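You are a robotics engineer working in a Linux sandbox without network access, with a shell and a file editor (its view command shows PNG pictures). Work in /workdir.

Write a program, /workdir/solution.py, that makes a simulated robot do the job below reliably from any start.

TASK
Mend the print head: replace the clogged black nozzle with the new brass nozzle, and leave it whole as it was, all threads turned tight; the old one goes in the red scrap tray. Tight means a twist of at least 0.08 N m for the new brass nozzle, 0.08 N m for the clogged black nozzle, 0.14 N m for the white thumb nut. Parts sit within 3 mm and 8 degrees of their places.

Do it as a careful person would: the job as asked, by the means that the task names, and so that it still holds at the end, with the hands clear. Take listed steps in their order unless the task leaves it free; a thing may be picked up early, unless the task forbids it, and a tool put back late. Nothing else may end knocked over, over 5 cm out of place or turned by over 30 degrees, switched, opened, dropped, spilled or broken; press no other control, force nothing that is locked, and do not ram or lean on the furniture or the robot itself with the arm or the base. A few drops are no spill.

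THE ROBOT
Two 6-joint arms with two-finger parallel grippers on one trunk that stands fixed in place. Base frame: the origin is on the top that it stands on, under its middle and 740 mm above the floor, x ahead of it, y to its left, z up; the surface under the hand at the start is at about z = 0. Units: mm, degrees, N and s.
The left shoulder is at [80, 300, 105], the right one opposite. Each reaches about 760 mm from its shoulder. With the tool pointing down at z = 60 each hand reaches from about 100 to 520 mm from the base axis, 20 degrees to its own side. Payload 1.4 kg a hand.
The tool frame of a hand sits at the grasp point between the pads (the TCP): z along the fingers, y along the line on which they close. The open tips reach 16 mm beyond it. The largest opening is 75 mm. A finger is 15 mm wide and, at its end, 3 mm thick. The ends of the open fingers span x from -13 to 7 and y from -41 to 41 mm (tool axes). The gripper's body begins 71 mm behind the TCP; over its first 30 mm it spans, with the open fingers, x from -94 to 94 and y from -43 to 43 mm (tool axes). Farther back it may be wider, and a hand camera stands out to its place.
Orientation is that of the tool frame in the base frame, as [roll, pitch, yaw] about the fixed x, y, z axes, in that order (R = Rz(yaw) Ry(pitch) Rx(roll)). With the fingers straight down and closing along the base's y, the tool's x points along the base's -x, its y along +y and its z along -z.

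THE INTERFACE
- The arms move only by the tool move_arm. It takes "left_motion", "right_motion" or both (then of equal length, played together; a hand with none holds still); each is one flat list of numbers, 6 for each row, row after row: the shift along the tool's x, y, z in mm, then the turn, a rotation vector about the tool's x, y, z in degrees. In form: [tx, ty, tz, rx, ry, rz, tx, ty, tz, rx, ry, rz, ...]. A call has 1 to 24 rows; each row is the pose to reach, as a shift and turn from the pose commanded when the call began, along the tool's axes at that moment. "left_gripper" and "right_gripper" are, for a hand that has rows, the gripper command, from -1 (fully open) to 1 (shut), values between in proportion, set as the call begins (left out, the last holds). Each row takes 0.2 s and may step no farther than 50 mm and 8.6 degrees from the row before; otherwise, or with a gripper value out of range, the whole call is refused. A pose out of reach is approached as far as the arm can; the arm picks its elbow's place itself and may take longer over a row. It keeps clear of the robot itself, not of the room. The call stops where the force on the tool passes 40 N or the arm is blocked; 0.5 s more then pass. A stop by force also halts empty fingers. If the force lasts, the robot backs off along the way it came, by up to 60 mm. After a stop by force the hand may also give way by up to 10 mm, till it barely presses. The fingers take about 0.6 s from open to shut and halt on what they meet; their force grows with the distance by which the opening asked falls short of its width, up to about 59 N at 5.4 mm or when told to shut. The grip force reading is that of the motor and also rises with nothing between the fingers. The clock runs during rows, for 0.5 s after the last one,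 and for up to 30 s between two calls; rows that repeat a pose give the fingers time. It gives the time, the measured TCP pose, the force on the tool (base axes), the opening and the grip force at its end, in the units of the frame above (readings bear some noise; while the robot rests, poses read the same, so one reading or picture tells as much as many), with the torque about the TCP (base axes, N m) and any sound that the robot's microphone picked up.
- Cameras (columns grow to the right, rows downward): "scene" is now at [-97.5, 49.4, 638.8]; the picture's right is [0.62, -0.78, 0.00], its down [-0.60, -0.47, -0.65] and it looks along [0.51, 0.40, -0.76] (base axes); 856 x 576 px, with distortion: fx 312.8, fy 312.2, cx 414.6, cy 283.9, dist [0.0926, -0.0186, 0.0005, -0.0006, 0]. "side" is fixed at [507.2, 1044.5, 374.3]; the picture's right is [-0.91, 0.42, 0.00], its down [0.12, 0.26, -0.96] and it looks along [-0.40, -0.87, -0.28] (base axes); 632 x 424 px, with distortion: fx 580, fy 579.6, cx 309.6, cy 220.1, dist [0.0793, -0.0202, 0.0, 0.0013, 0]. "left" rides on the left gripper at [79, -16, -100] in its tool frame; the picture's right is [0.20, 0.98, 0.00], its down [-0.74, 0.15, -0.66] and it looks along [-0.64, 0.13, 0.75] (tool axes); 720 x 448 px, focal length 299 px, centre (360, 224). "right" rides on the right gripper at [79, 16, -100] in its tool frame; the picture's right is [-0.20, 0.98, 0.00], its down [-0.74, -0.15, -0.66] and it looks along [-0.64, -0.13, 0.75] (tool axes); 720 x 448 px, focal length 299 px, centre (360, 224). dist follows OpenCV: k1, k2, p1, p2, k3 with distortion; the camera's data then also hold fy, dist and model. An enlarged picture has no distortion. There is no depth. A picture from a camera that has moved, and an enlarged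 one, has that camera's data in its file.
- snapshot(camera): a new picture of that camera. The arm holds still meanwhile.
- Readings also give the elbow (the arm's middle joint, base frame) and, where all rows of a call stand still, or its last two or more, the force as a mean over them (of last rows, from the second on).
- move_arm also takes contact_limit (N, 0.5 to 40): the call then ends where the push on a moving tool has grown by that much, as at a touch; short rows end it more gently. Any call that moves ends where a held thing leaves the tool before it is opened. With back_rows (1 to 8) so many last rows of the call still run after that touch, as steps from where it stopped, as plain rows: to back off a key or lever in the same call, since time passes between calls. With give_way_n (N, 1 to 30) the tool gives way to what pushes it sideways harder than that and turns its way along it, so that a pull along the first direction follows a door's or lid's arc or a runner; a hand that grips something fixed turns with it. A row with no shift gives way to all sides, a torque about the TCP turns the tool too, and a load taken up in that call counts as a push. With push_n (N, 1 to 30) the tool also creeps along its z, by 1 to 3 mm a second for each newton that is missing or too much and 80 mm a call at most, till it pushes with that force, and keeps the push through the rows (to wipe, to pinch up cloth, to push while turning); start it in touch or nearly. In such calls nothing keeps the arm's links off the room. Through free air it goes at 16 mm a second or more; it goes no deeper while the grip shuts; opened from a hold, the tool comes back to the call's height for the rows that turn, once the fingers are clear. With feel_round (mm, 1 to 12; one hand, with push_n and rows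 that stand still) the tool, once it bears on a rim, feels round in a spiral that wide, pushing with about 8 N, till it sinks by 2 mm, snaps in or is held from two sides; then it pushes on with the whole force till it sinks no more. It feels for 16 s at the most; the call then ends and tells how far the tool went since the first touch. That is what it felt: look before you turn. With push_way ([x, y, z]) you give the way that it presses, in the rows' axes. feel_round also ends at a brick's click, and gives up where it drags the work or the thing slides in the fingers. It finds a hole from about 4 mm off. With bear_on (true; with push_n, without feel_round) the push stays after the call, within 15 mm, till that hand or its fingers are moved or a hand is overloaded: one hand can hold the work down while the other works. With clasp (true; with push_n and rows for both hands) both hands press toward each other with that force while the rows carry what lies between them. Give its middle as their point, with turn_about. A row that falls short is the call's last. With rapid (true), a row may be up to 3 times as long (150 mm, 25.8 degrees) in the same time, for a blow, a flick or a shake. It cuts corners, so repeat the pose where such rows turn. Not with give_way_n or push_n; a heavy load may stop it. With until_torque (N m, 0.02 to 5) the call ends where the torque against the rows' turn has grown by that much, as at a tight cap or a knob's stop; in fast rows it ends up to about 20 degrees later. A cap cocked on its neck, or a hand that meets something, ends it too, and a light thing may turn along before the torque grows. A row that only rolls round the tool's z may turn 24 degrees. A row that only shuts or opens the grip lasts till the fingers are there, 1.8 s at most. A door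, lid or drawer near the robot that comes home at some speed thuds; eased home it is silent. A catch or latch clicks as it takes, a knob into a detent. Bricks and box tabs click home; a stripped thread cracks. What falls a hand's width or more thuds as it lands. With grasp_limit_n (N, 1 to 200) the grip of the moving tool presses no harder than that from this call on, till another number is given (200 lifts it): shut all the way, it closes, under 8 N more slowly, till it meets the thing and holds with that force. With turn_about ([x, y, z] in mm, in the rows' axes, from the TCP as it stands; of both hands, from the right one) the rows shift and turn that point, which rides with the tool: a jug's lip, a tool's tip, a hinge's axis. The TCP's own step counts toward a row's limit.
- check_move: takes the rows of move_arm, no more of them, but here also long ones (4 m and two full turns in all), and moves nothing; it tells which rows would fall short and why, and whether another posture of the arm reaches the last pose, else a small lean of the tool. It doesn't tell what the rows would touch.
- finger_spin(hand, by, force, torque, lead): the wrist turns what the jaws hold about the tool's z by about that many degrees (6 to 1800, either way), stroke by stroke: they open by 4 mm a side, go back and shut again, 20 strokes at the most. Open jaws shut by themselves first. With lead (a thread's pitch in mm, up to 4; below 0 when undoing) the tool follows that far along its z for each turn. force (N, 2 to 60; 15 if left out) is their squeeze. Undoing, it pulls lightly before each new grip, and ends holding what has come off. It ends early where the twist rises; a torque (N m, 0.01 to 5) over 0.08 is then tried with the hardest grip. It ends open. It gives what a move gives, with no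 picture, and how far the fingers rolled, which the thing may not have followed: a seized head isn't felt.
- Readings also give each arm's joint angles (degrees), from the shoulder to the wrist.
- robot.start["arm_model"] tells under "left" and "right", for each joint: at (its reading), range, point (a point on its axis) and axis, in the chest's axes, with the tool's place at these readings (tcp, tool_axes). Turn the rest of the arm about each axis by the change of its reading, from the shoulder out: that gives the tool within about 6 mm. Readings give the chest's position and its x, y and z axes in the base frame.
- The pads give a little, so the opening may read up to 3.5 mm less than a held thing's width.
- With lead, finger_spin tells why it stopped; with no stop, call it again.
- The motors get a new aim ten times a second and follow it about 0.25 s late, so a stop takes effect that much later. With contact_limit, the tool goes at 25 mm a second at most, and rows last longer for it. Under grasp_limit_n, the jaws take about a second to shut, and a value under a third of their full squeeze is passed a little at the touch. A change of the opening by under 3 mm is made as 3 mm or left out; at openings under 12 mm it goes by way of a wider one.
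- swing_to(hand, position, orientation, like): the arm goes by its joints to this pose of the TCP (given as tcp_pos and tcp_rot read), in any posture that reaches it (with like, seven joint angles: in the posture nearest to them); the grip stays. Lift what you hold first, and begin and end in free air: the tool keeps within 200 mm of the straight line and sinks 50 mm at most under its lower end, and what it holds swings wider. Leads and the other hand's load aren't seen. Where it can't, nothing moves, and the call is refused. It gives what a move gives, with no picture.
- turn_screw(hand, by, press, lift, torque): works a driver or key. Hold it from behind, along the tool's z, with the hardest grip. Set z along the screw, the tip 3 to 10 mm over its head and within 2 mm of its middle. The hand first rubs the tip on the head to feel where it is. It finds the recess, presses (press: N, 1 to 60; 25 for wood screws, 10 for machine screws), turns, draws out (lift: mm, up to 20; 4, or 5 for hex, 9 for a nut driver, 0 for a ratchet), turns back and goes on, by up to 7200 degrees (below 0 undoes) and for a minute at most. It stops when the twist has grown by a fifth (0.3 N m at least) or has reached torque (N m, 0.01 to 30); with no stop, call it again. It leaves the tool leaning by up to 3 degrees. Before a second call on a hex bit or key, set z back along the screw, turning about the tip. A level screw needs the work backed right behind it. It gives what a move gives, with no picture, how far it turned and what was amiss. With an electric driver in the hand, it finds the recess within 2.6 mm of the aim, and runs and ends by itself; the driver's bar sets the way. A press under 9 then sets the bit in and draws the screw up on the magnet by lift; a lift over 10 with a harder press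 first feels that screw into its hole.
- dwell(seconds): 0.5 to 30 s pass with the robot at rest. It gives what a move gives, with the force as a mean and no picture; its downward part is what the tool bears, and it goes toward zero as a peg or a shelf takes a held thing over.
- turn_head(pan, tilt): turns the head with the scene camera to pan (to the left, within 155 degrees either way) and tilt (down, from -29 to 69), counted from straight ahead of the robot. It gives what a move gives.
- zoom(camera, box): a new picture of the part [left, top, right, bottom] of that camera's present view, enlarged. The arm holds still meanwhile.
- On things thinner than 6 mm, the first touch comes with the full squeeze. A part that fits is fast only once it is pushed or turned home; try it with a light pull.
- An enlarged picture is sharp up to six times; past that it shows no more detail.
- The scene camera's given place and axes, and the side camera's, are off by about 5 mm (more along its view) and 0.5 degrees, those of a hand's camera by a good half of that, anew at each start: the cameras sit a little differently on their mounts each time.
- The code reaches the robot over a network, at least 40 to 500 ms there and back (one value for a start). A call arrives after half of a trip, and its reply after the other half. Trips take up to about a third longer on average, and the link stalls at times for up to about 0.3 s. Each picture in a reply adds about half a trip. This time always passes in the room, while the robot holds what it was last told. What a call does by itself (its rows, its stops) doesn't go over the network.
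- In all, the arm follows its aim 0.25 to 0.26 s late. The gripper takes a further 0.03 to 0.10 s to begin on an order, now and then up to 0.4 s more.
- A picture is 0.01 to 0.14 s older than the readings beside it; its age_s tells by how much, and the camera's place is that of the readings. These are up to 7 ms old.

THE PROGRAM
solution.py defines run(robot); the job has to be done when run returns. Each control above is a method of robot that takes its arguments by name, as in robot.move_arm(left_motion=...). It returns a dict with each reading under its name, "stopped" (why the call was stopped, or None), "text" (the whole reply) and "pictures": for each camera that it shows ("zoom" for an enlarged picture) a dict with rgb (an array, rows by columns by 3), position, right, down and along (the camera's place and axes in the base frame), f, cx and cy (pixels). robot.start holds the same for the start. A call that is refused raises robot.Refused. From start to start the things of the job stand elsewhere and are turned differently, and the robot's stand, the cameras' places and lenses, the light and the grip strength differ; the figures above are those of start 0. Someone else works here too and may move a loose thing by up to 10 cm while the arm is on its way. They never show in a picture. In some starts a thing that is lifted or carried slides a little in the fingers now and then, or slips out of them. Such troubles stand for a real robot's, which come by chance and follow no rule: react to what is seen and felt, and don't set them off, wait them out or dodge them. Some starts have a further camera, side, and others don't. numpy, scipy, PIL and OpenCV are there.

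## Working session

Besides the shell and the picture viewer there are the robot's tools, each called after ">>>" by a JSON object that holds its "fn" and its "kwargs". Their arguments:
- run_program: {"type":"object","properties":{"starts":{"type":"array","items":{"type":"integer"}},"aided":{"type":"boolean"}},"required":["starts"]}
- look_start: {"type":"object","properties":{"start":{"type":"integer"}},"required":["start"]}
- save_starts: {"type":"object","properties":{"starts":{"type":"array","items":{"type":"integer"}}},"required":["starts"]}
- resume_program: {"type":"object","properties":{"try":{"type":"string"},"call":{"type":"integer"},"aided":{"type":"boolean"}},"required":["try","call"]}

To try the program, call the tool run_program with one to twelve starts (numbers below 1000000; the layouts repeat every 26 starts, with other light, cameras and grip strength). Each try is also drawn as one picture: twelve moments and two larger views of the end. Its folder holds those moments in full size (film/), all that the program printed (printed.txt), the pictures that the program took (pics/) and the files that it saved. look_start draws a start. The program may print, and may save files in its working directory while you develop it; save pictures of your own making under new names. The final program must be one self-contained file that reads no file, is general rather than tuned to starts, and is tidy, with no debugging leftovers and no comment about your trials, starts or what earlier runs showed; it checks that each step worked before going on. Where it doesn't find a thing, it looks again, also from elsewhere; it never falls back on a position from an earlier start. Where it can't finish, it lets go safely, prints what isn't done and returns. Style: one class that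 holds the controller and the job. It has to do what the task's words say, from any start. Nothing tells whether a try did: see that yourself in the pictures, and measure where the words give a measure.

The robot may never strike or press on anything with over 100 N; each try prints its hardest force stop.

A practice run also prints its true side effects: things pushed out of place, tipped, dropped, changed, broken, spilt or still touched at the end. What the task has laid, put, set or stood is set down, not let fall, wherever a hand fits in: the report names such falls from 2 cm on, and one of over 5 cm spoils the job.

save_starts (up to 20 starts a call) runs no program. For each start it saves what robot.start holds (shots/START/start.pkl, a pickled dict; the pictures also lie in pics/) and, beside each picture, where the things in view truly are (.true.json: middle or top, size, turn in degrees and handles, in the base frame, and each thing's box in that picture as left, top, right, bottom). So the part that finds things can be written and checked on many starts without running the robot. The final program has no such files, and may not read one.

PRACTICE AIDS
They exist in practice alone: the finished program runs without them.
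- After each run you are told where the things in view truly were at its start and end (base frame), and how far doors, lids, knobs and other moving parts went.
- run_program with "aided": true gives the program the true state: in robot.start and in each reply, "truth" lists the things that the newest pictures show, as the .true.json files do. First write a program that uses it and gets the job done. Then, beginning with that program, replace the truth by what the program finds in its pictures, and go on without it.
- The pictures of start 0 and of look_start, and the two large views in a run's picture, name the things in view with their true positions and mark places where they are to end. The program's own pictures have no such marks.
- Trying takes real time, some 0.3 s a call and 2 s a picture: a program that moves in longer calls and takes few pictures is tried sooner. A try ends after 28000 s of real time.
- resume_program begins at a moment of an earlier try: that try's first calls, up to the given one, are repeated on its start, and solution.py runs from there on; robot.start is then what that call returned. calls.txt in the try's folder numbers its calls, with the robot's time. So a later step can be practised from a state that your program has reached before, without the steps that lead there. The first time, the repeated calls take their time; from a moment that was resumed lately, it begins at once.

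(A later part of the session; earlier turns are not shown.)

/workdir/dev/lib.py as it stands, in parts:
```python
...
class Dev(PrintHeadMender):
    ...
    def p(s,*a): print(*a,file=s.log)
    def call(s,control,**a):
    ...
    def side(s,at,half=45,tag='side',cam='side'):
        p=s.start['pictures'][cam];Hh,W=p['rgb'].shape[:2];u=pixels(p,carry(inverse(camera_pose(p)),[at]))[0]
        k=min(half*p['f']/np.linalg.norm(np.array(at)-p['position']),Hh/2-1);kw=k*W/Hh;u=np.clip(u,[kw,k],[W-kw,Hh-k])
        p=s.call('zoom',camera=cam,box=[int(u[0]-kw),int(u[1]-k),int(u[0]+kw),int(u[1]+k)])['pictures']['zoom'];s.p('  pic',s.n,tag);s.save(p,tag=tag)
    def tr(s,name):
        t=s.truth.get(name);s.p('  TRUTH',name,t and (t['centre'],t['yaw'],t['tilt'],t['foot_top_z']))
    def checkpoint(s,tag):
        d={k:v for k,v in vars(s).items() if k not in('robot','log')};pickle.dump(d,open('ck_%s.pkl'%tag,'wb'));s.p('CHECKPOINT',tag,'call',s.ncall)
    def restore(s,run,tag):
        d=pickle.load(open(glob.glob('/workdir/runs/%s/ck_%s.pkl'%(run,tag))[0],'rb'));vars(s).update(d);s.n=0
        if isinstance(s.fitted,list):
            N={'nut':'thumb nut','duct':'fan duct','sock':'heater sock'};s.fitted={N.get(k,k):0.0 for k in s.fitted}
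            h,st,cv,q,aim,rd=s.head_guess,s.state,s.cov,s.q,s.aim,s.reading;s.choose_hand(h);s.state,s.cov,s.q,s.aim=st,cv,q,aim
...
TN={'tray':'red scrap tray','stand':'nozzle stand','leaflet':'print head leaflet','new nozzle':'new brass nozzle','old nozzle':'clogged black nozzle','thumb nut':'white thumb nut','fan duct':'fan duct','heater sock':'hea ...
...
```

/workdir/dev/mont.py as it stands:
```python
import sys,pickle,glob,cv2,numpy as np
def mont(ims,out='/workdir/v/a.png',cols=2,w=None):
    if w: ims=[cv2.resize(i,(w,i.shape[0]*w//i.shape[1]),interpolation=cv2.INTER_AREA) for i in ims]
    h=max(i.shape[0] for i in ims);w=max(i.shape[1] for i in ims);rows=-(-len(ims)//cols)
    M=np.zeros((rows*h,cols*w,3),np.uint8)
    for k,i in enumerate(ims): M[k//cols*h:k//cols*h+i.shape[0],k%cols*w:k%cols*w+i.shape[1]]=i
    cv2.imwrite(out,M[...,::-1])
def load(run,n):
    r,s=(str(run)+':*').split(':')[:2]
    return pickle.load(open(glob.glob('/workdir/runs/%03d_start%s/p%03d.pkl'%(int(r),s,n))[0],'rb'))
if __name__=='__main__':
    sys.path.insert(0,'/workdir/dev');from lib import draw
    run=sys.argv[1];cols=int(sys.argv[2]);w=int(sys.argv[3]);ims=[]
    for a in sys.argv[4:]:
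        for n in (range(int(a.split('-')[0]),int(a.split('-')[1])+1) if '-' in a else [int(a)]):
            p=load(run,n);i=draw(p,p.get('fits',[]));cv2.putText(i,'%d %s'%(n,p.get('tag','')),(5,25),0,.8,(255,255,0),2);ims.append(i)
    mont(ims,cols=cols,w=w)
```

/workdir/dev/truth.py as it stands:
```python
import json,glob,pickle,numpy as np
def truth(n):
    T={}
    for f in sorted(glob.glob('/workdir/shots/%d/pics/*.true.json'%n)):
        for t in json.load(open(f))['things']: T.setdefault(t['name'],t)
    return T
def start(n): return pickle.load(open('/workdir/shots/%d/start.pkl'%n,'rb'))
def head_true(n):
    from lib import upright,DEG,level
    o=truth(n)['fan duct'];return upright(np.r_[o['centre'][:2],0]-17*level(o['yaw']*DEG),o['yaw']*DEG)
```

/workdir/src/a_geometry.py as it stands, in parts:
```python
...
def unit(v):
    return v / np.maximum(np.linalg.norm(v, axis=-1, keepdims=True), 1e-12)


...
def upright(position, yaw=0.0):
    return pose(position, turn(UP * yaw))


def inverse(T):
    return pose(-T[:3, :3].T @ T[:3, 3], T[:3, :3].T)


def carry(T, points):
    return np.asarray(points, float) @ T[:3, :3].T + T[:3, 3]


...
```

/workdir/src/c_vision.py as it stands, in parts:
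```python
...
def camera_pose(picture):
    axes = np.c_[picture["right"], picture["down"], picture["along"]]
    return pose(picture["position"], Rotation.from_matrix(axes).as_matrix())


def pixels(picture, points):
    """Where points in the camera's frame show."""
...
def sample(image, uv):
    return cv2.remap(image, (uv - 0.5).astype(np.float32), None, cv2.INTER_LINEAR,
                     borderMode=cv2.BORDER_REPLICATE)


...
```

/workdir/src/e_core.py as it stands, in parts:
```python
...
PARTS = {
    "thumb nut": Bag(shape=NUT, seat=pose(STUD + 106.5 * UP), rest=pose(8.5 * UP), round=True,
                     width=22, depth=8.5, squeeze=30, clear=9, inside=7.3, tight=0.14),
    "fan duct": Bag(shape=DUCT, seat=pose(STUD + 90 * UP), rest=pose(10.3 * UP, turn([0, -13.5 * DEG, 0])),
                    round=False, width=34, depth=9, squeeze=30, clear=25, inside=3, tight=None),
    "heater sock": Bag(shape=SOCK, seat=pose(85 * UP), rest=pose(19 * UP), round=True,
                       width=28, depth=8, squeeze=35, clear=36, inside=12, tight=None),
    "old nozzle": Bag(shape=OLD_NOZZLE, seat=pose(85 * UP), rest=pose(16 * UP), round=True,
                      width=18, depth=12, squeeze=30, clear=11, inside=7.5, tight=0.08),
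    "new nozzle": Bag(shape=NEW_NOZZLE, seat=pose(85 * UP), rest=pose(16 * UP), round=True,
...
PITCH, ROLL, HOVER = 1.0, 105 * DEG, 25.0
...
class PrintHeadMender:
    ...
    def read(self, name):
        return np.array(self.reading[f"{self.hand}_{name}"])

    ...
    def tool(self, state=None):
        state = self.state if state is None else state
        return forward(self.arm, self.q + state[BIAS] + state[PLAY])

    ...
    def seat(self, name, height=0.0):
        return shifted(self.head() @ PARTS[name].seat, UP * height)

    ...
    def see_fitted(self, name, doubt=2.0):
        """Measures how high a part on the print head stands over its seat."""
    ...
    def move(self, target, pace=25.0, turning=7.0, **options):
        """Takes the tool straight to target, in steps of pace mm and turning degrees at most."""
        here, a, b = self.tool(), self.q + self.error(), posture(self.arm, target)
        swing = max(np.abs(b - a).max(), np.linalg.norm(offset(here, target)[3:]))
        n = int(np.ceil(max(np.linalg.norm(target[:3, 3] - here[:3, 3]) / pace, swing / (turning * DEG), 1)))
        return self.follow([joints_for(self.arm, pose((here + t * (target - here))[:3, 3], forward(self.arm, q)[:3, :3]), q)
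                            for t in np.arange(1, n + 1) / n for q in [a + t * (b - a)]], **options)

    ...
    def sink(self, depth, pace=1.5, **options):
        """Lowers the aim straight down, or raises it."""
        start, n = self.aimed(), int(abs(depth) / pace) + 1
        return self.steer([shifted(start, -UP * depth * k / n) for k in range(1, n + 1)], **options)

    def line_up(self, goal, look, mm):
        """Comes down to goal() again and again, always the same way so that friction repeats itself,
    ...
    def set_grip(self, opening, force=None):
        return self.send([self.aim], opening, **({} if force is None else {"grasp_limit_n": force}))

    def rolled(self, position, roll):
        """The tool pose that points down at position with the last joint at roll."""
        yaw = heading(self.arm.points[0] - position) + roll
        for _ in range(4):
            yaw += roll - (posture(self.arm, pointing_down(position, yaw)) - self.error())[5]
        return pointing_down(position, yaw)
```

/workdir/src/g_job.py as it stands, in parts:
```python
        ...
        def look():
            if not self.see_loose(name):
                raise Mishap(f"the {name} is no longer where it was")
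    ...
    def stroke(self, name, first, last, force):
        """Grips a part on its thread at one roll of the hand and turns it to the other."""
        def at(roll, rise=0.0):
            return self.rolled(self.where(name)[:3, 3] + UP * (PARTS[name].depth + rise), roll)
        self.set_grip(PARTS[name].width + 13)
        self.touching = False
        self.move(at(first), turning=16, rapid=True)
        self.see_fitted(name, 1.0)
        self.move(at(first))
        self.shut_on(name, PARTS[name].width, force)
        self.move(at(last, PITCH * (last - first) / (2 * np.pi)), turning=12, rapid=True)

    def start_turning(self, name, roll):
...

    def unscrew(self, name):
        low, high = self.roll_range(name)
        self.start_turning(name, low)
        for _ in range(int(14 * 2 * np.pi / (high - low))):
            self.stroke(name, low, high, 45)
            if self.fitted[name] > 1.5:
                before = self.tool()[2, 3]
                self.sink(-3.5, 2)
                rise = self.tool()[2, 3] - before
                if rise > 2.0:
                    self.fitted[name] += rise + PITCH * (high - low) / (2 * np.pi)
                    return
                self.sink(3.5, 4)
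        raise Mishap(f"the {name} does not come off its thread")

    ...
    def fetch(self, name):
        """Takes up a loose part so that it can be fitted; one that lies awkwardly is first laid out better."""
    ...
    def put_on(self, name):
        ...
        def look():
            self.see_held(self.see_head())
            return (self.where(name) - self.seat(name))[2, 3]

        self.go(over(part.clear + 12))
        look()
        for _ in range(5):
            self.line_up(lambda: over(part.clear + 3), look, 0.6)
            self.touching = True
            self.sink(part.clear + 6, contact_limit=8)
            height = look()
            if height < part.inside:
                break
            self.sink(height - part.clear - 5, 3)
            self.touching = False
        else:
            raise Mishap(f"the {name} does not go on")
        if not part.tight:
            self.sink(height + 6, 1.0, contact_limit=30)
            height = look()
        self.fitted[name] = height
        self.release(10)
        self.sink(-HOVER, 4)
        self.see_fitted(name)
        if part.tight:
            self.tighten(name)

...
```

View /workdir/v/a.png

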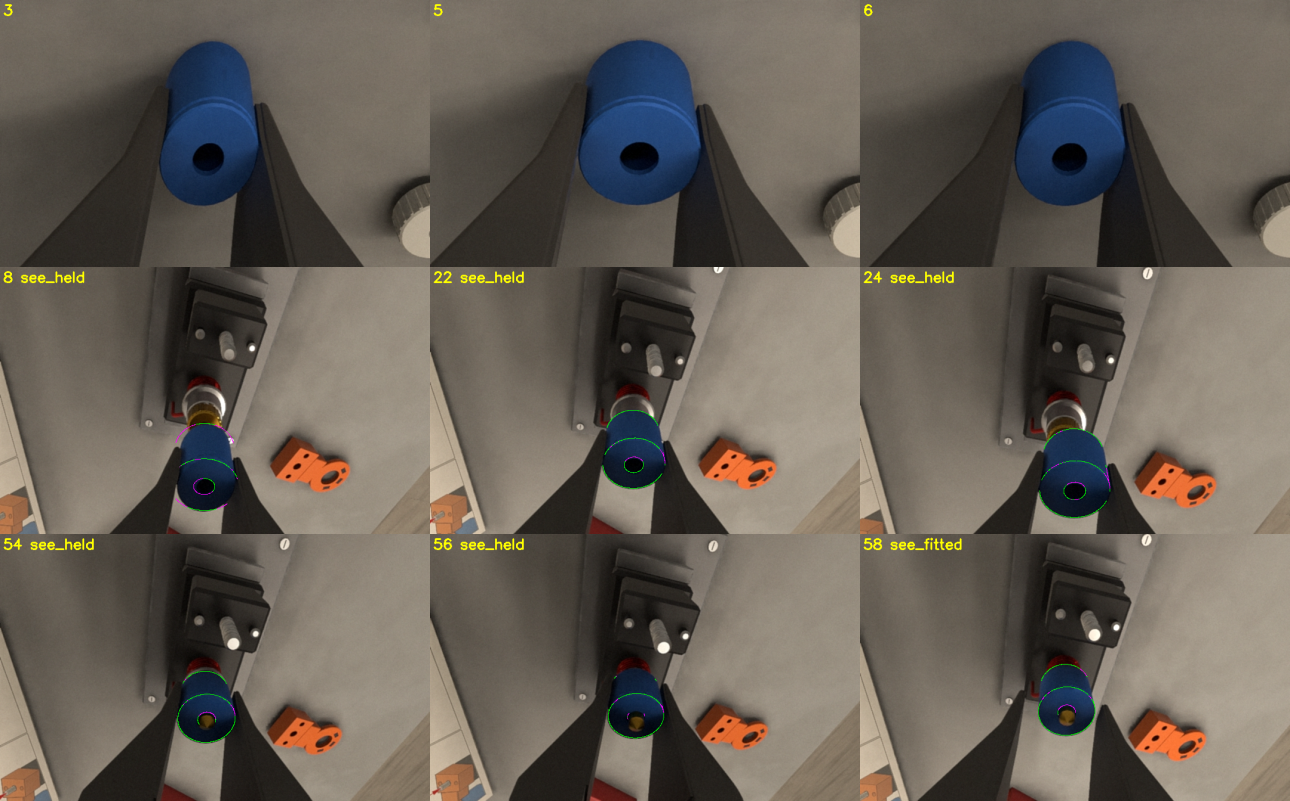

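```bash
cd /workdir; cat > solution.py <<'E'
import sys;sys.path.insert(0,'/workdir/dev')
from lib import *
import traceback
def run(robot):
    s=Dev(robot);s.restore('024_start14','put_on_380');s.held=None
    s.side((259,454,20),120);s.side((259,454,20),120,cam='scene');s.tr('fan duct')
    r=s.call('dwell',seconds=0.5);s.side((259,454,20),120);s.tr('fan duct');s.p(r['text'])
E
tail -5 runs/024_start14/calls.txt | cut -c1-200
```

```text
377 766.7 s move_arm
378 767.0 s zoom
379 769.3 s move_arm
380 771.3 s move_arm
381 775.3 s move_arm
```

>>> {"fn": "resume_program", "kwargs": {"try": "024_start14", "call": 381, "aided": true}}

```text
start 14: the program ran to its end; ended at 778 s after 4 calls; force stops 0; side effects: none; picture: runs/025_start14/film.png
truly, at the start (base frame, mm): fan duct middle [287.0, 317.0, 90.0], turned -135.0 degrees; new brass nozzle middle [344.0, 443.0, 9.0], turned 170.0 degrees; heater sock middle [299.0, 329.0, 80.0], turned -135.0 degrees; white thumb nut middle [269.0, 299.0, 105.0], turned -135.0 degrees; clogged black nozzle middle [299.0, 329.0, 86.0], turned -135.0 degrees; red scrap tray inside top [468.0, 479.0, 4.0], turned -165.0 degrees; print head leaflet middle [478.0, 166.0, 133.0], turned -130.0 degrees; brass brush middle [194.0, -363.0, 9.0], turned -123.0 degrees; red scrap tray middle [468.0, 479.0, 14.0], turned -165.0 degrees; nozzle stand middle [150.0, 230.0, 9.0], turned -132.0 degrees
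truly, at the end (base frame, mm): fan duct middle [259.0, 454.0, 5.0], turned -59.0 degrees; new brass nozzle middle [299.0, 329.0, 86.0], turned 135.0 degrees; heater sock middle [299.0, 329.0, 81.0], turned -16.0 degrees; white thumb nut middle [312.0, 202.0, 7.0], turned -51.0 degrees; clogged black nozzle middle [468.0, 476.0, 21.0], turned 162.0 degrees; red scrap tray inside top [468.0, 479.0, 4.0], turned -165.0 degrees; brass brush middle [194.0, -363.0, 9.0], turned -123.0 degrees; nozzle stand middle [150.0, 230.0, 9.0], turned -132.0 degrees; print head leaflet middle [478.0, 166.0, 133.0], turned -130.0 degrees; red scrap tray middle [468.0, 479.0, 14.0], turned -165.0 degrees
```

```bash
cd /workdir; dev/lg | cut -c1-200; python3 dev/mont.py 25:14 2 600 0 1
```

```text
/workdir/runs/025_start14
 pic 0 side
 pic 1 side
 TRUTH fan duct ([259.0, 454.0, 5.0], -59.0, 13, [-11.0, 21.0])
#383 777s/149 dwell {'seconds': 0.5} -> p [41.5 -0.6 154.8] z [0.3 -0.4] j6 39 F [-2.7 -0.4 -2.1] Tz 0.03 w 0.0 0.0
 pic 2 side
 TRUTH fan duct ([259.0, 454.0, 5.0], -59.0, 13, [-11.0, 21.0])
clock: 777.3
left_tcp_pos: [269.5, 301.5, 155.2]
left_tcp_rot: [177.7, 0.6, -134.3]
left_force: [-2.7, -0.4, -2.1]
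left_mean force: [-2.73, -0.16, -1.0]
left_torque: [-0.07, 0.09, 0.03]
left_grip_width: 0.0
left_grasp_force: 0.0
left_joint angles: [-6.3, -5.3, 0.0, 102.7, 83.6, 92.1, 39.4]
left_elbow: [56.0, 298.9, 368.1]
right_tcp_pos: [301.1, -241.5, 121.8]
right_tcp_rot: [179.4, 0.2, -179.5]
right_force: [0.1, -0.2, 0.1]
right_mean force: [0.05, -0.19, -0.13]
right_torque: [-0.01, -0.02, 0.01]
right_grip_width: 75.0
right_grasp_force: 0.0
right_joint angles: [11.4, 3.8, 0.0, 101.3, 74.5, 89.5, 10.9]
right_elbow: [97.0, -293.1, 368.0]
chest position: [0.1, 0.1, 105.0]
chest axes: [[1.0, 0.0, 0.0], [0.0, 1.0, 0.0], [0.0, 0.0, 1.0]]
head pan, tilt: [37.3, 50.4]
```

View /workdir/v/a.png

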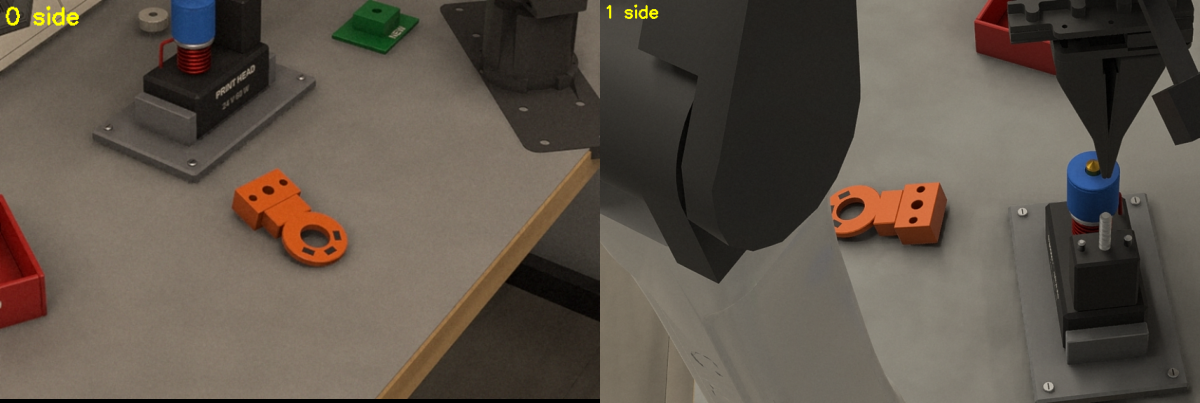

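```bash
cd /workdir; python3 - <<'E'
s=open('src/g_job.py').read()
s=s.replace('''            if self.fitted[name] > 1.5:
                before = self.tool()[2, 3]
                self.sink(-3.5, 2)
                rise = self.tool()[2, 3] - before
                if rise > 2.0:
                    self.fitted[name] += rise + PITCH * (high - low) / (2 * np.pi)
                    return
                self.sink(3.5, 4)
''','''            if self.fitted[name] > 2.5 and self.comes_away(name):
                return
''')
s=s.replace('''    def unscrew(self, name):''','''    def comes_away(self, name):
        """Pulls lightly at the gripped part, and further if it gives; tells whether it came."""
        start = self.tool()[2, 3]
        for pulls, least in ((1, 1.5), (2, 5.0)):
            self.sink(-4.5, 2)
            if self.tool()[2, 3] - start < least:
                self.sink(4.5 * pulls, 4)
                return False
        self.fitted[name] += self.tool()[2, 3] - start
        return True

    def unscrew(self, name):''')
s=s.replace('''        self.move(at(last, PITCH * (last - first) / (2 * np.pi)), turning=12, rapid=True)
''','''        rise = PITCH * (last - first) / (2 * np.pi)
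        self.move(at(last, rise), turning=12, rapid=True)
        self.fitted[name] = float(np.clip(self.fitted[name] + rise, 0, PARTS[name].inside))
''')
s=s.replace('''            self.sink(part.clear + 6, contact_limit=8)
            height = look()
            if height < part.inside:
''','''            before, height = np.inf, part.clear + 3
            while part.inside <= height < before - 1.5:
                self.sink(height - part.entry + 2.5, contact_limit=13)
                before, height = height, look()
            if height < part.inside:
''')
s=s.replace('''        if not part.tight:
            self.sink(height + 6, 1.0, contact_limit=30)
            height = look()
''','')
open('src/g_job.py','w').write(s)
s=open('src/e_core.py').read()
s=s.replace("clear=9, inside=7.3,","clear=9, inside=7.3, entry=5.5,").replace("clear=25, inside=3,","clear=25, inside=3, entry=0,").replace("clear=36, inside=12,","clear=36, inside=8, entry=2,").replace("clear=11, inside=7.5,","clear=11, inside=7.5, entry=3.5,")
open('src/e_core.py','w').write(s)
E
cat > solution.py <<'E'
import sys;sys.path.insert(0,'/workdir/dev')
from lib import *
import traceback
def run(robot):
    s=Dev(robot);s.restore('024_start14','fetch_369')
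    try:
        n='heater sock';s.set_grip(14);at=lambda h:s.rolled(s.seat(n)[:3,3]+UP*(8+14.3+h),30*DEG)
        s.move(at(8));s.see_fitted(n);s.line_up(lambda:at(3),lambda:s.see_fitted(n),1);s.touching=True
        s.sink(4)
        for k in range(5):
            s.sink(1.5);s.see_fitted(n);s.tr(n)
        s.sink(-25,4);s.touching=False;s.see_fitted(n)
        for n in ('fan duct','thumb nut'):
            s.fetch(n);s.put_on(n);s.tr(TN[n])
        s.checkpoint('done')
    except Exception: s.p(traceback.format_exc())
E
```

```text
(no output)
```

>>> {"fn": "resume_program", "kwargs": {"try": "024_start14", "call": 369, "aided": true}}

```text
start 14: the program ran to its end; ended at 1040 s after 147 calls; force stops 0; side effects: none; picture: runs/026_start14/film.png
truly, at the start (base frame, mm): fan duct middle [287.0, 317.0, 90.0], turned -135.0 degrees; new brass nozzle middle [344.0, 443.0, 9.0], turned 170.0 degrees; heater sock middle [299.0, 329.0, 80.0], turned -135.0 degrees; white thumb nut middle [269.0, 299.0, 105.0], turned -135.0 degrees; clogged black nozzle middle [299.0, 329.0, 86.0], turned -135.0 degrees; red scrap tray inside top [468.0, 479.0, 4.0], turned -165.0 degrees; print head leaflet middle [478.0, 166.0, 133.0], turned -130.0 degrees; brass brush middle [194.0, -363.0, 9.0], turned -123.0 degrees; red scrap tray middle [468.0, 479.0, 14.0], turned -165.0 degrees; nozzle stand middle [150.0, 230.0, 9.0], turned -132.0 degrees
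truly, at the end (base frame, mm): fan duct middle [287.0, 317.0, 90.0], turned -134.0 degrees; new brass nozzle middle [299.0, 329.0, 86.0], turned 135.0 degrees; heater sock middle [299.0, 329.0, 80.0], turned -11.0 degrees; white thumb nut middle [269.0, 299.0, 105.0], turned -104.0 degrees; clogged black nozzle middle [468.0, 476.0, 21.0], turned 162.0 degrees; red scrap tray inside top [468.0, 479.0, 4.0], turned -165.0 degrees; nozzle stand middle [150.0, 230.0, 9.0], turned -132.0 degrees; brass brush middle [194.0, -363.0, 9.0], turned -123.0 degrees; print head leaflet middle [478.0, 166.0, 133.0], turned -130.0 degrees; red scrap tray middle [468.0, 479.0, 14.0], turned -165.0 degrees
```

```bash
cd /workdir; dev/lg > /tmp/log; grep -v 'see_head\|see_loose\|CHECK' /tmp/log | sed '/>> tighten/,$d' | cut -c1-180;  sed -n '/>> tighten/,$p' /tmp/log | grep 'see_fitted\|18r\|TRUTH\|Mishap' | cut -c1-150
```

```text
/workdir/runs/026_start14
#370 750s/132 1r {'gripper': 0.63} -> p [-1 2.7 128.5] z [3.6 -0.4] j6 34 F [2.9 1.6 -1.2] Tz -0.02 w 15.5 0.1
#371 751s/132 1r -> p [-0.9 1.3 139 ] z [0.1 -0.1] j6 31 F [-0.1 -0.5 -2.2] Tz 0.03 w 15.5 0.0
 pic 1 see_fitted score 0.71 n 894 at [-0.2 0.1 85 ]
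#373 754s/135 7r -> p [-0.1 -1.4 111.9] z [-0.4 0 ] j6 29 F [4.8 2.2 1.8] Tz 0.0 w 15.5 0.1
 pic 3 see_fitted score 0.69 n 756 at [-0.2 0.1 84.9]
#375 757s/137 7r -> p [-0.2 -0.3 111.1] z [-0.4 0 ] j6 30 F [0.9 0.8 2.2] Tz 0.0 w 15.5 0.0
 pic 5 see_fitted score 0.70 n 770 at [-0.2 0.1 84.7]
#377 760s/139 3r -> p [0 -0.9 108.5] z [-0.4 -0.1] j6 30 F [2.9 0.6 10.2] Tz -0.04 w 15.6 0.6
#378 761s/140 2r -> p [0.2 -0.7 108.1] z [-0.5 0 ] j6 30 F [3.9 2.2 13.9] Tz -0.02 w 15.6 0.0
 pic 7 see_fitted score 0.67 n 756 at [-0.3 0 84.1]
 TRUTH heater sock ([299.0, 328.0, 81.0], -11.0, 1, [67.0, 94.0])
#380 763s/143 2r -> p [-0.3 -1.1 108.2] z [-0.5 0.1] j6 30 F [3.7 2.1 16.3] Tz -0.03 w 15.6 0.2
 pic 9 see_fitted score 0.68 n 754 at [-0.3 0 84 ]
 TRUTH heater sock ([299.0, 328.0, 81.0], -11.0, 1, [67.0, 94.0])
#382 766s/146 2r -> p [-0.2 -0.6 107.3] z [-0.6 0.2] j6 30 F [2.1 1.8 16.2] Tz 0.01 w 15.6 0.5 heard: snap
 pic 11 see_fitted score 0.66 n 754 at [-0.4 0 83.6]
 TRUTH heater sock ([299.0, 329.0, 80.0], -11.0, 0, [66.0, 93.0])
#384 768s/148 2r -> p [0 -1.3 107.3] z [-0.9 0.1] j6 30 F [2.8 4.6 19.3] Tz -0.05 w 13.5 4.9
 pic 13 see_fitted score 0.69 n 734 at [-0.4 -0.1 83.4]
 TRUTH heater sock ([299.0, 329.0, 80.0], -11.0, 0, [66.0, 93.0])
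#386 770s/151 2r -> p [0.8 -2 106.3] z [-0.7 -0.2] j6 30 F [0.6 4.8 22.8] Tz 0.01 w 13.4 4.9
 pic 15 see_fitted score 0.68 n 734 at [-0.4 -0.1 83.1]
 TRUTH heater sock ([299.0, 329.0, 80.0], -11.0, 0, [66.0, 93.0])
#388 773s/154 7r -> p [-2.9 0.7 123.2] z [-1.3 0.3] j6 30 F [-4 -0.4 -3.2] Tz -0.06 w 12.7 0.0
 pic 17 see_fitted score 0.71 n 829 at [-0.4 -0.1 84.4]
>> fetch fan duct
>> pick_up fan duct 34.0 48.0
#390 776s/156 1r {'gripper': -0.28} -> p [-2.2 0.4 122.9] z [-1.1 0.2] j6 30 F [0.4 0.9 0.4] Tz -0.03 w 47.6 0.0
#391 781s/158 18r -> p [-53.4 -97.8 47.5] z [3.4 12.8] j6 70 F [0.2 -0.5 1.7] Tz -0.04 w 47.6 0.1
#393 784s/161 7r -> p [-54.4 -97 45.3] z [3.4 13 ] j6 71 F [0 -0.2 3.7] Tz -0.08 w 47.6 0.1
#395 788s/163 11r {'contact_limit': 12} -> p [-54.5 -96.8 19.5] z [3.3 13.1] j6 71 F [-0.7 0.3 3.5] Tz -0.07 w 47.6 0.1
#397 791s/166 1r {'grasp_limit_n': 30, 'gripper': 1.0} -> p [-54.4 -96.3 19.4] z [3.3 13.1] j6 72 F [-3.2 -3.8 3 ] Tz 0.0 w 33.7 28.0
#398 793s/168 6r -> p [-56.3 -95.6 41 ] z [3.1 13 ] j6 72 F [-0.5 0.5 -3.4] Tz -0.03 w 33.7 28.0
>> put_on fan duct
#399 798s/175 18r -> p [41.7 -1.4 138.4] z [0 -0.1] j6 39 F [-4.3 0.4 -1.7] Tz 0.05 w 33.7 27.8
 pic 22 see_held score 0.58 n 635 moved [-0.4 0.1 -0.3 -0.3 1.2 -0.3] rel [-1.4 -1.6 38.7 -0.2 1.6]
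#401 801s/180 7r -> p [41.2 -1.1 127.8] z [1 -0.7] j6 39 F [3.2 0.9 2.1] Tz -0.02 w 33.7 27.8
 pic 24 see_held score 0.55 n 804 moved [-0.5 0.1 -0.4 -0.1 1.5 -0.3] rel [-1.7 -1.9 28 -0.8 1 ]
#403 805s/184 7r -> p [41.5 0.5 127.9] z [2 0.4] j6 39 F [1.6 0.3 2 ] Tz -0.02 w 33.7 28.0
 pic 26 see_held score 0.55 n 818 moved [-0.4 0.1 -0.4 -0.2 1.6 -0.3] rel [-0.7 0.2 28.2 0.2 0 ]
#405 808s/188 7r -> p [43.7 0.6 128 ] z [2.1 0.2] j6 39 F [1.2 1.2 1.7] Tz -0.04 w 33.7 27.8
 pic 28 see_held score 0.53 n 843 moved [-0.5 0.1 -0.5 -0.1 1.6 -0.3] rel [1.1 0.6 27.8 0.2 -0.1]
#407 812s/192 7r -> p [41.9 0 128.3] z [2 0.2] j6 39 F [1.4 1 3.2] Tz -0.01 w 33.7 27.8
 pic 30 see_held score 0.54 n 812 moved [-0.4 0.1 -0.4 -0.1 1.6 -0.3] rel [-0.3 0 28.4 0.1 -0.2]
#409 818s/200 21r {'contact_limit': 13} -> p [41.8 0.2 102.4] z [1.9 0.2] j6 39 F [-1.8 0.6 -3.9] Tz -0.01 w 33.7 27.6 stopped in row 21 (left hand): the force on the tool changed 
 pic 32 see_held score 0.54 n 823 moved [-0.2 0.2 -0.1 0 1.1 -0.2] rel [-0.4 0.5 3.1 0.3 -0.3]
#411 820s/204 4r {'contact_limit': 13} -> p [42 0.5 99 ] z [1.8 0.2] j6 39 F [2.2 1.9 4.4] Tz 0.01 w 33.7 27.7
 pic 34 see_held score 0.56 n 830 moved [-0.1 0.3 0.1 -0.2 1 -0.2] rel [-0.1 0.3 -0.1 0.1 -0.4]
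#413 823s/208 1r {'gripper': -0.17} -> p [41.9 0.1 99.3] z [1.8 0.2] j6 39 F [-0.1 0 -0.8] Tz -0.01 w 43.7 0.0
#414 826s/210 7r -> p [39.9 1.9 121.2] z [1.5 0.5] j6 39 F [-0.5 -0.4 -3.3] Tz 0.0 w 43.7 0.1
 pic 36 see_fitted score 0.65 n 916 at [42 0.1 90 ]
 TRUTH fan duct ([287.0, 317.0, 90.0], -134.0, 1, [81.0, 98.0])
>> fetch thumb nut
>> pick_up thumb nut 22.0 36.0
#416 828s/212 1r {'gripper': 0.04} -> p [40.6 2.6 121.3] z [1.5 0.5] j6 39 F [1.3 0.2 -1.4] Tz 0.0 w 35.8 0.1
#417 831s/214 12r -> p [82.7 98.5 43.3] z [-0.1 0.2] j6 63 F [-0.2 1 2 ] Tz -0.04 w 35.8 0.1
#419 835s/217 7r -> p [83.1 101 42.1] z [0.1 -0.2] j6 63 F [-0.4 1.2 2.8] Tz -0.01 w 35.8 0.0
#421 838s/219 7r -> p [83.4 99.3 42 ] z [0 -0.2] j6 63 F [1 1.6 3.4] Tz -0.06 w 35.8 0.0
#423 841s/222 7r -> p [81.2 99.3 41.8] z [-0.1 -0.1] j6 64 F [-0.7 1.1 2.9] Tz -0.01 w 35.8 0.0
#425 845s/224 11r {'contact_limit': 12} -> p [81 99.7 17.4] z [0 -0.2] j6 63 F [-2 1 2.5] Tz 0.01 w 35.8 0.2
#427 848s/227 1r {'grasp_limit_n': 30, 'gripper': 1.0} -> p [81.3 99.7 16.8] z [-0.1 -0.1] j6 63 F [-2.7 1 2.6] Tz -0.01 w 20.9 26.4
#428 850s/229 6r -> p [79.7 101.9 38.7] z [-0.5 0.2] j6 63 F [0.6 0.6 -3.7] Tz 0.02 w 20.9 26.6
>> put_on thumb nut
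#429 855s/234 18r -> p [42.2 0.2 136 ] z [0 -0] j6 -2 F [0.9 -0.4 2.2] Tz 0.06 w 20.9 26.6
 pic 43 see_held score 0.70 n 952 moved [-0.1 0.2 -0.2 -0.6 0.1 0 ] rel [0.9 0.3 20.9 0.1 0.9]
#431 858s/238 7r -> p [42.9 -1.7 127.6] z [0.3 -1.4] j6 -2 F [-0.1 0.4 2 ] Tz -0.02 w 20.9 26.6
 pic 45 see_held score 0.75 n 952 moved [-0.1 0.2 -0.2 -0.8 0 0 ] rel [0.8 -2.9 12.2 -0.7 -1 ]
#433 862s/242 7r -> p [40.7 -1.6 127.2] z [0.4 -1 ] j6 -2 F [1 0.6 2.3] Tz -0.01 w 20.9 26.4
 pic 47 see_held score 0.70 n 954 moved [-0.1 0.2 -0.2 -0.7 0.1 0 ] rel [-1.6 -2.5 12.1 -0.2 -0.5]
#435 865s/246 7r -> p [42.2 -0.5 126.8] z [0.4 -1 ] j6 -2 F [3.9 0.2 2 ] Tz -0.06 w 20.9 26.7
 pic 49 see_held score 0.72 n 953 moved [-0.1 0.3 -0.1 -0.6 0.1 0 ] rel [0.1 -0.7 11.7 -0.2 -0.4]
#437 869s/250 7r -> p [41.7 0.3 127.3] z [0.6 -0.4] j6 -2 F [3.8 1 1.8] Tz 0.0 w 20.9 26.3
 pic 51 see_held score 0.71 n 953 moved [-0.1 0.2 -0.1 -0.6 0.1 0 ] rel [-0.3 0.2 12 0.2 0.1]
#439 872s/254 7r {'contact_limit': 13} -> p [41.5 0.7 120.2] z [0.3 -0.3] j6 -2 F [5.1 0.6 10.4] Tz -0.01 w 20.9 26.4
 pic 53 see_held score 0.76 n 955 moved [-0.1 0.4 -0.1 -1.1 -0.1 0 ] rel [-0.2 0.3 5.3 -0.4 0.9]
#441 875s/257 1r {'gripper': 0.18} -> p [41.5 0.2 120.8] z [0.3 -0.3] j6 -2 F [-0.6 -0.2 -1.1] Tz -0.02 w 30.9 0.2
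#442 878s/258 7r -> p [39.6 2.8 142 ] z [-0.2 0.2] j6 -2 F [-4.2 1 -3.4] Tz -0.01 w 30.9 0.0
 pic 55 see_fitted score 0.73 n 1154 at [42 -0.2 112.8]
 pic 57 see_fitted score 0.63 n 1238 at [42 0.2 112.9]
 pic 59 see_fitted score 0.64 n 1238 at [42.1 0.2 112.7]
 pic 61 see_fitted score 0.66 n 1169 at [42.1 0.2 112.7]
 pic 63 see_fitted score 0.65 n 1236 at [42.1 0.2 112.7]
 pic 65 see_fitted score 0.70 n 1272 at [42.1 -0.1 112.4]
 pic 67 see_fitted score 0.70 n 1293 at [42.1 -0.1 112.2]
#460 912s/284 18r {'rapid': True} -> p [40.6 -0.2 120.5] z [-0.9 0.2] j6 -103 F [3.6 -1 2.5] Tz 0.05 w 21.1 26.3
 pic 69 see_fitted score 0.67 n 1293 at [42.1 -0.1 111.5]
#466 925s/296 18r {'rapid': True} -> p [40.5 0.1 119.8] z [-0.5 0.3] j6 -102 F [2.5 -2.5 0.9] Tz 0.09 w 21.1 26.3
 pic 71 see_fitted score 0.71 n 1176 at [42.1 0 110.9]
#472 939s/308 18r {'rapid': True} -> p [40.8 0.5 118.9] z [-0.4 0.3] j6 -103 F [3.3 -0.2 3.5] Tz 0.09 w 21.0 26.7
 pic 73 see_fitted score 0.71 n 1177 at [42 -0.1 110.2]
#478 953s/320 18r {'rapid': True} -> p [40.6 0.2 118.2] z [-0.3 0.3] j6 -103 F [2.9 -0.3 2.6] Tz 0.09 w 20.9 27.0
 pic 75 see_fitted score 0.70 n 1171 at [42 0 109.6]
#484 967s/331 18r {'rapid': True} -> p [40.7 0.1 117.6] z [-0.6 0.5] j6 -101 F [2.2 -0.9 2.9] Tz 0.05 w 20.9 27.1
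 pic 77 see_fitted score 0.69 n 1170 at [42 0 108.9]
#490 980s/343 18r {'rapid': True} -> p [40.1 0 116.9] z [-0.4 0.2] j6 -103 F [1.8 -3.6 1.5] Tz 0.09 w 20.9 27.4
 pic 79 see_fitted score 0.66 n 1170 at [42 0 108.3]
#496 994s/356 18r {'rapid': True} -> p [39.9 0.2 116.1] z [-0.4 0.3] j6 -103 F [2.3 -0.9 2.5] Tz 0.01 w 21.1 25.6
 pic 81 see_fitted score 0.69 n 1171 at [42 0 107.7]
#502 1008s/369 18r {'rapid': True} -> p [40.7 0.1 115.3] z [-0.5 0.5] j6 -101 F [2.1 -2.1 2.5] Tz 0.04 w 21.1 27.5
 pic 83 see_fitted score 0.66 n 1171 at [42 0 107.1]
#508 1022s/382 18r {'rapid': True} -> p [40.6 0.3 114.7] z [-0.3 0.4] j6 -101 F [1.5 -0.7 2.5] Tz 0.11 w 20.9 27.0
 pic 85 see_fitted score 0.68 n 1170 at [42 0 106.4]
#514 1036s/393 18r {'rapid': True} -> p [40 -0.3 113.9] z [-0.6 0.5] j6 -100 F [1.9 -3.6 3.8] Tz 0.29 w 21.3 29.2
 TRUTH white thumb nut ([269.0, 299.0, 105.0], -104.0, 0, [98.0, 111.0])
```

```bash
cd /workdir
cat > /tmp/l.py <<'E'
import sys;sys.path.insert(0,'/workdir/dev')
from lib import *
from truth import *
from mont import mont
ims=[]
for n in (2,3,4,5,7,10,11,12,13,17,19,20,21,22,24,25):
    i=start(n)['pictures']['scene']['rgb'].copy();cv2.putText(i,str(n),(5,50),0,2,(255,255,0),4);ims.append(i)
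mont(ims,cols=4,w=400)
E
python3 /tmp/l.py
```

```text
(no output)
```

View /workdir/v/a.png

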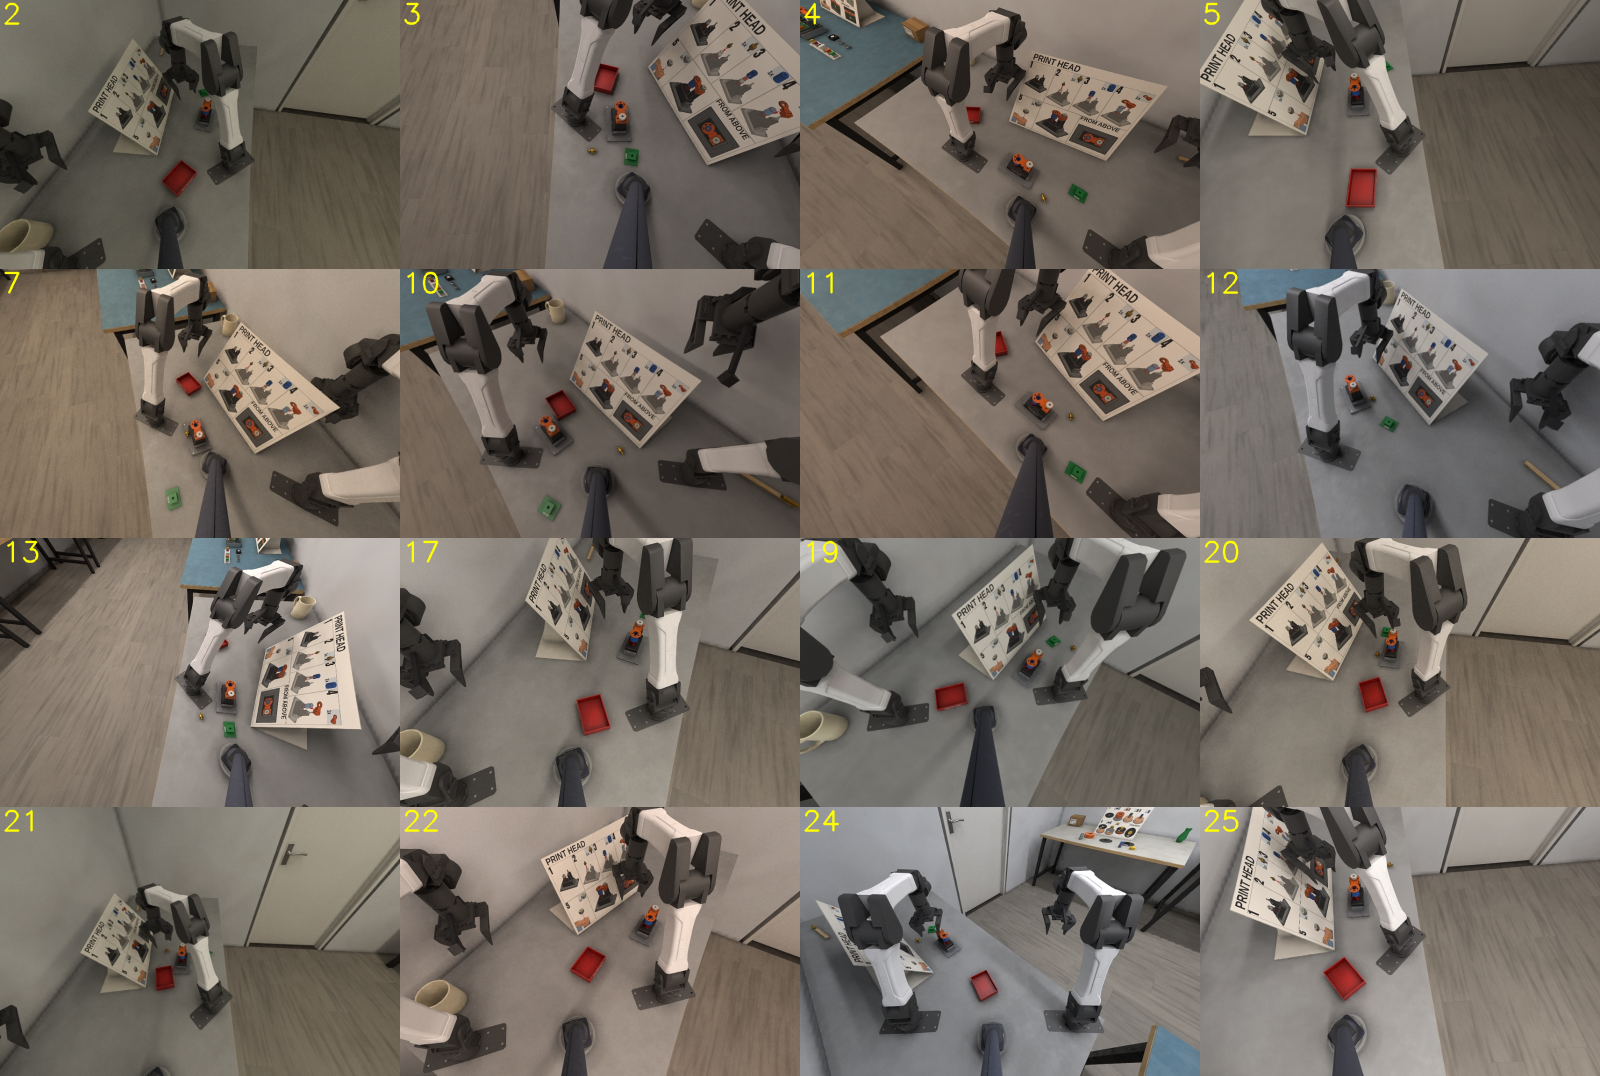

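```bash
cd /workdir; cat > /tmp/l.py <<'E'
import sys;sys.path.insert(0,'/workdir/dev')
from lib import *
from truth import *
from mont import mont
ims=[]
for n,cam in ((4,'scene'),(7,'scene'),(10,'scene'),(13,'scene'),(24,'scene'),(7,'side')):
    p=start(n)['pictures'][cam];t=truth(n)['print head leaflet'];T=inverse(camera_pose(p))@upright(t['centre'][:2]+[0],t['yaw']*DEG)
    u,v=np.meshgrid(np.arange(-240,240.),np.arange(340,-30,-1.));d=unit(np.array([0,157,265.]))
    P=np.stack([u,-97+v*d[1],v*d[2]],-1);im=sample(p['rgb'],pixels(p,carry(T,P))).copy()
    im[::50,::4]=(0,255,0);im[::4,40::50]=(0,255,0);ims.append(im)
mont(ims,cols=3)
E
python3 /tmp/l.py
```

```text
(no output)
```

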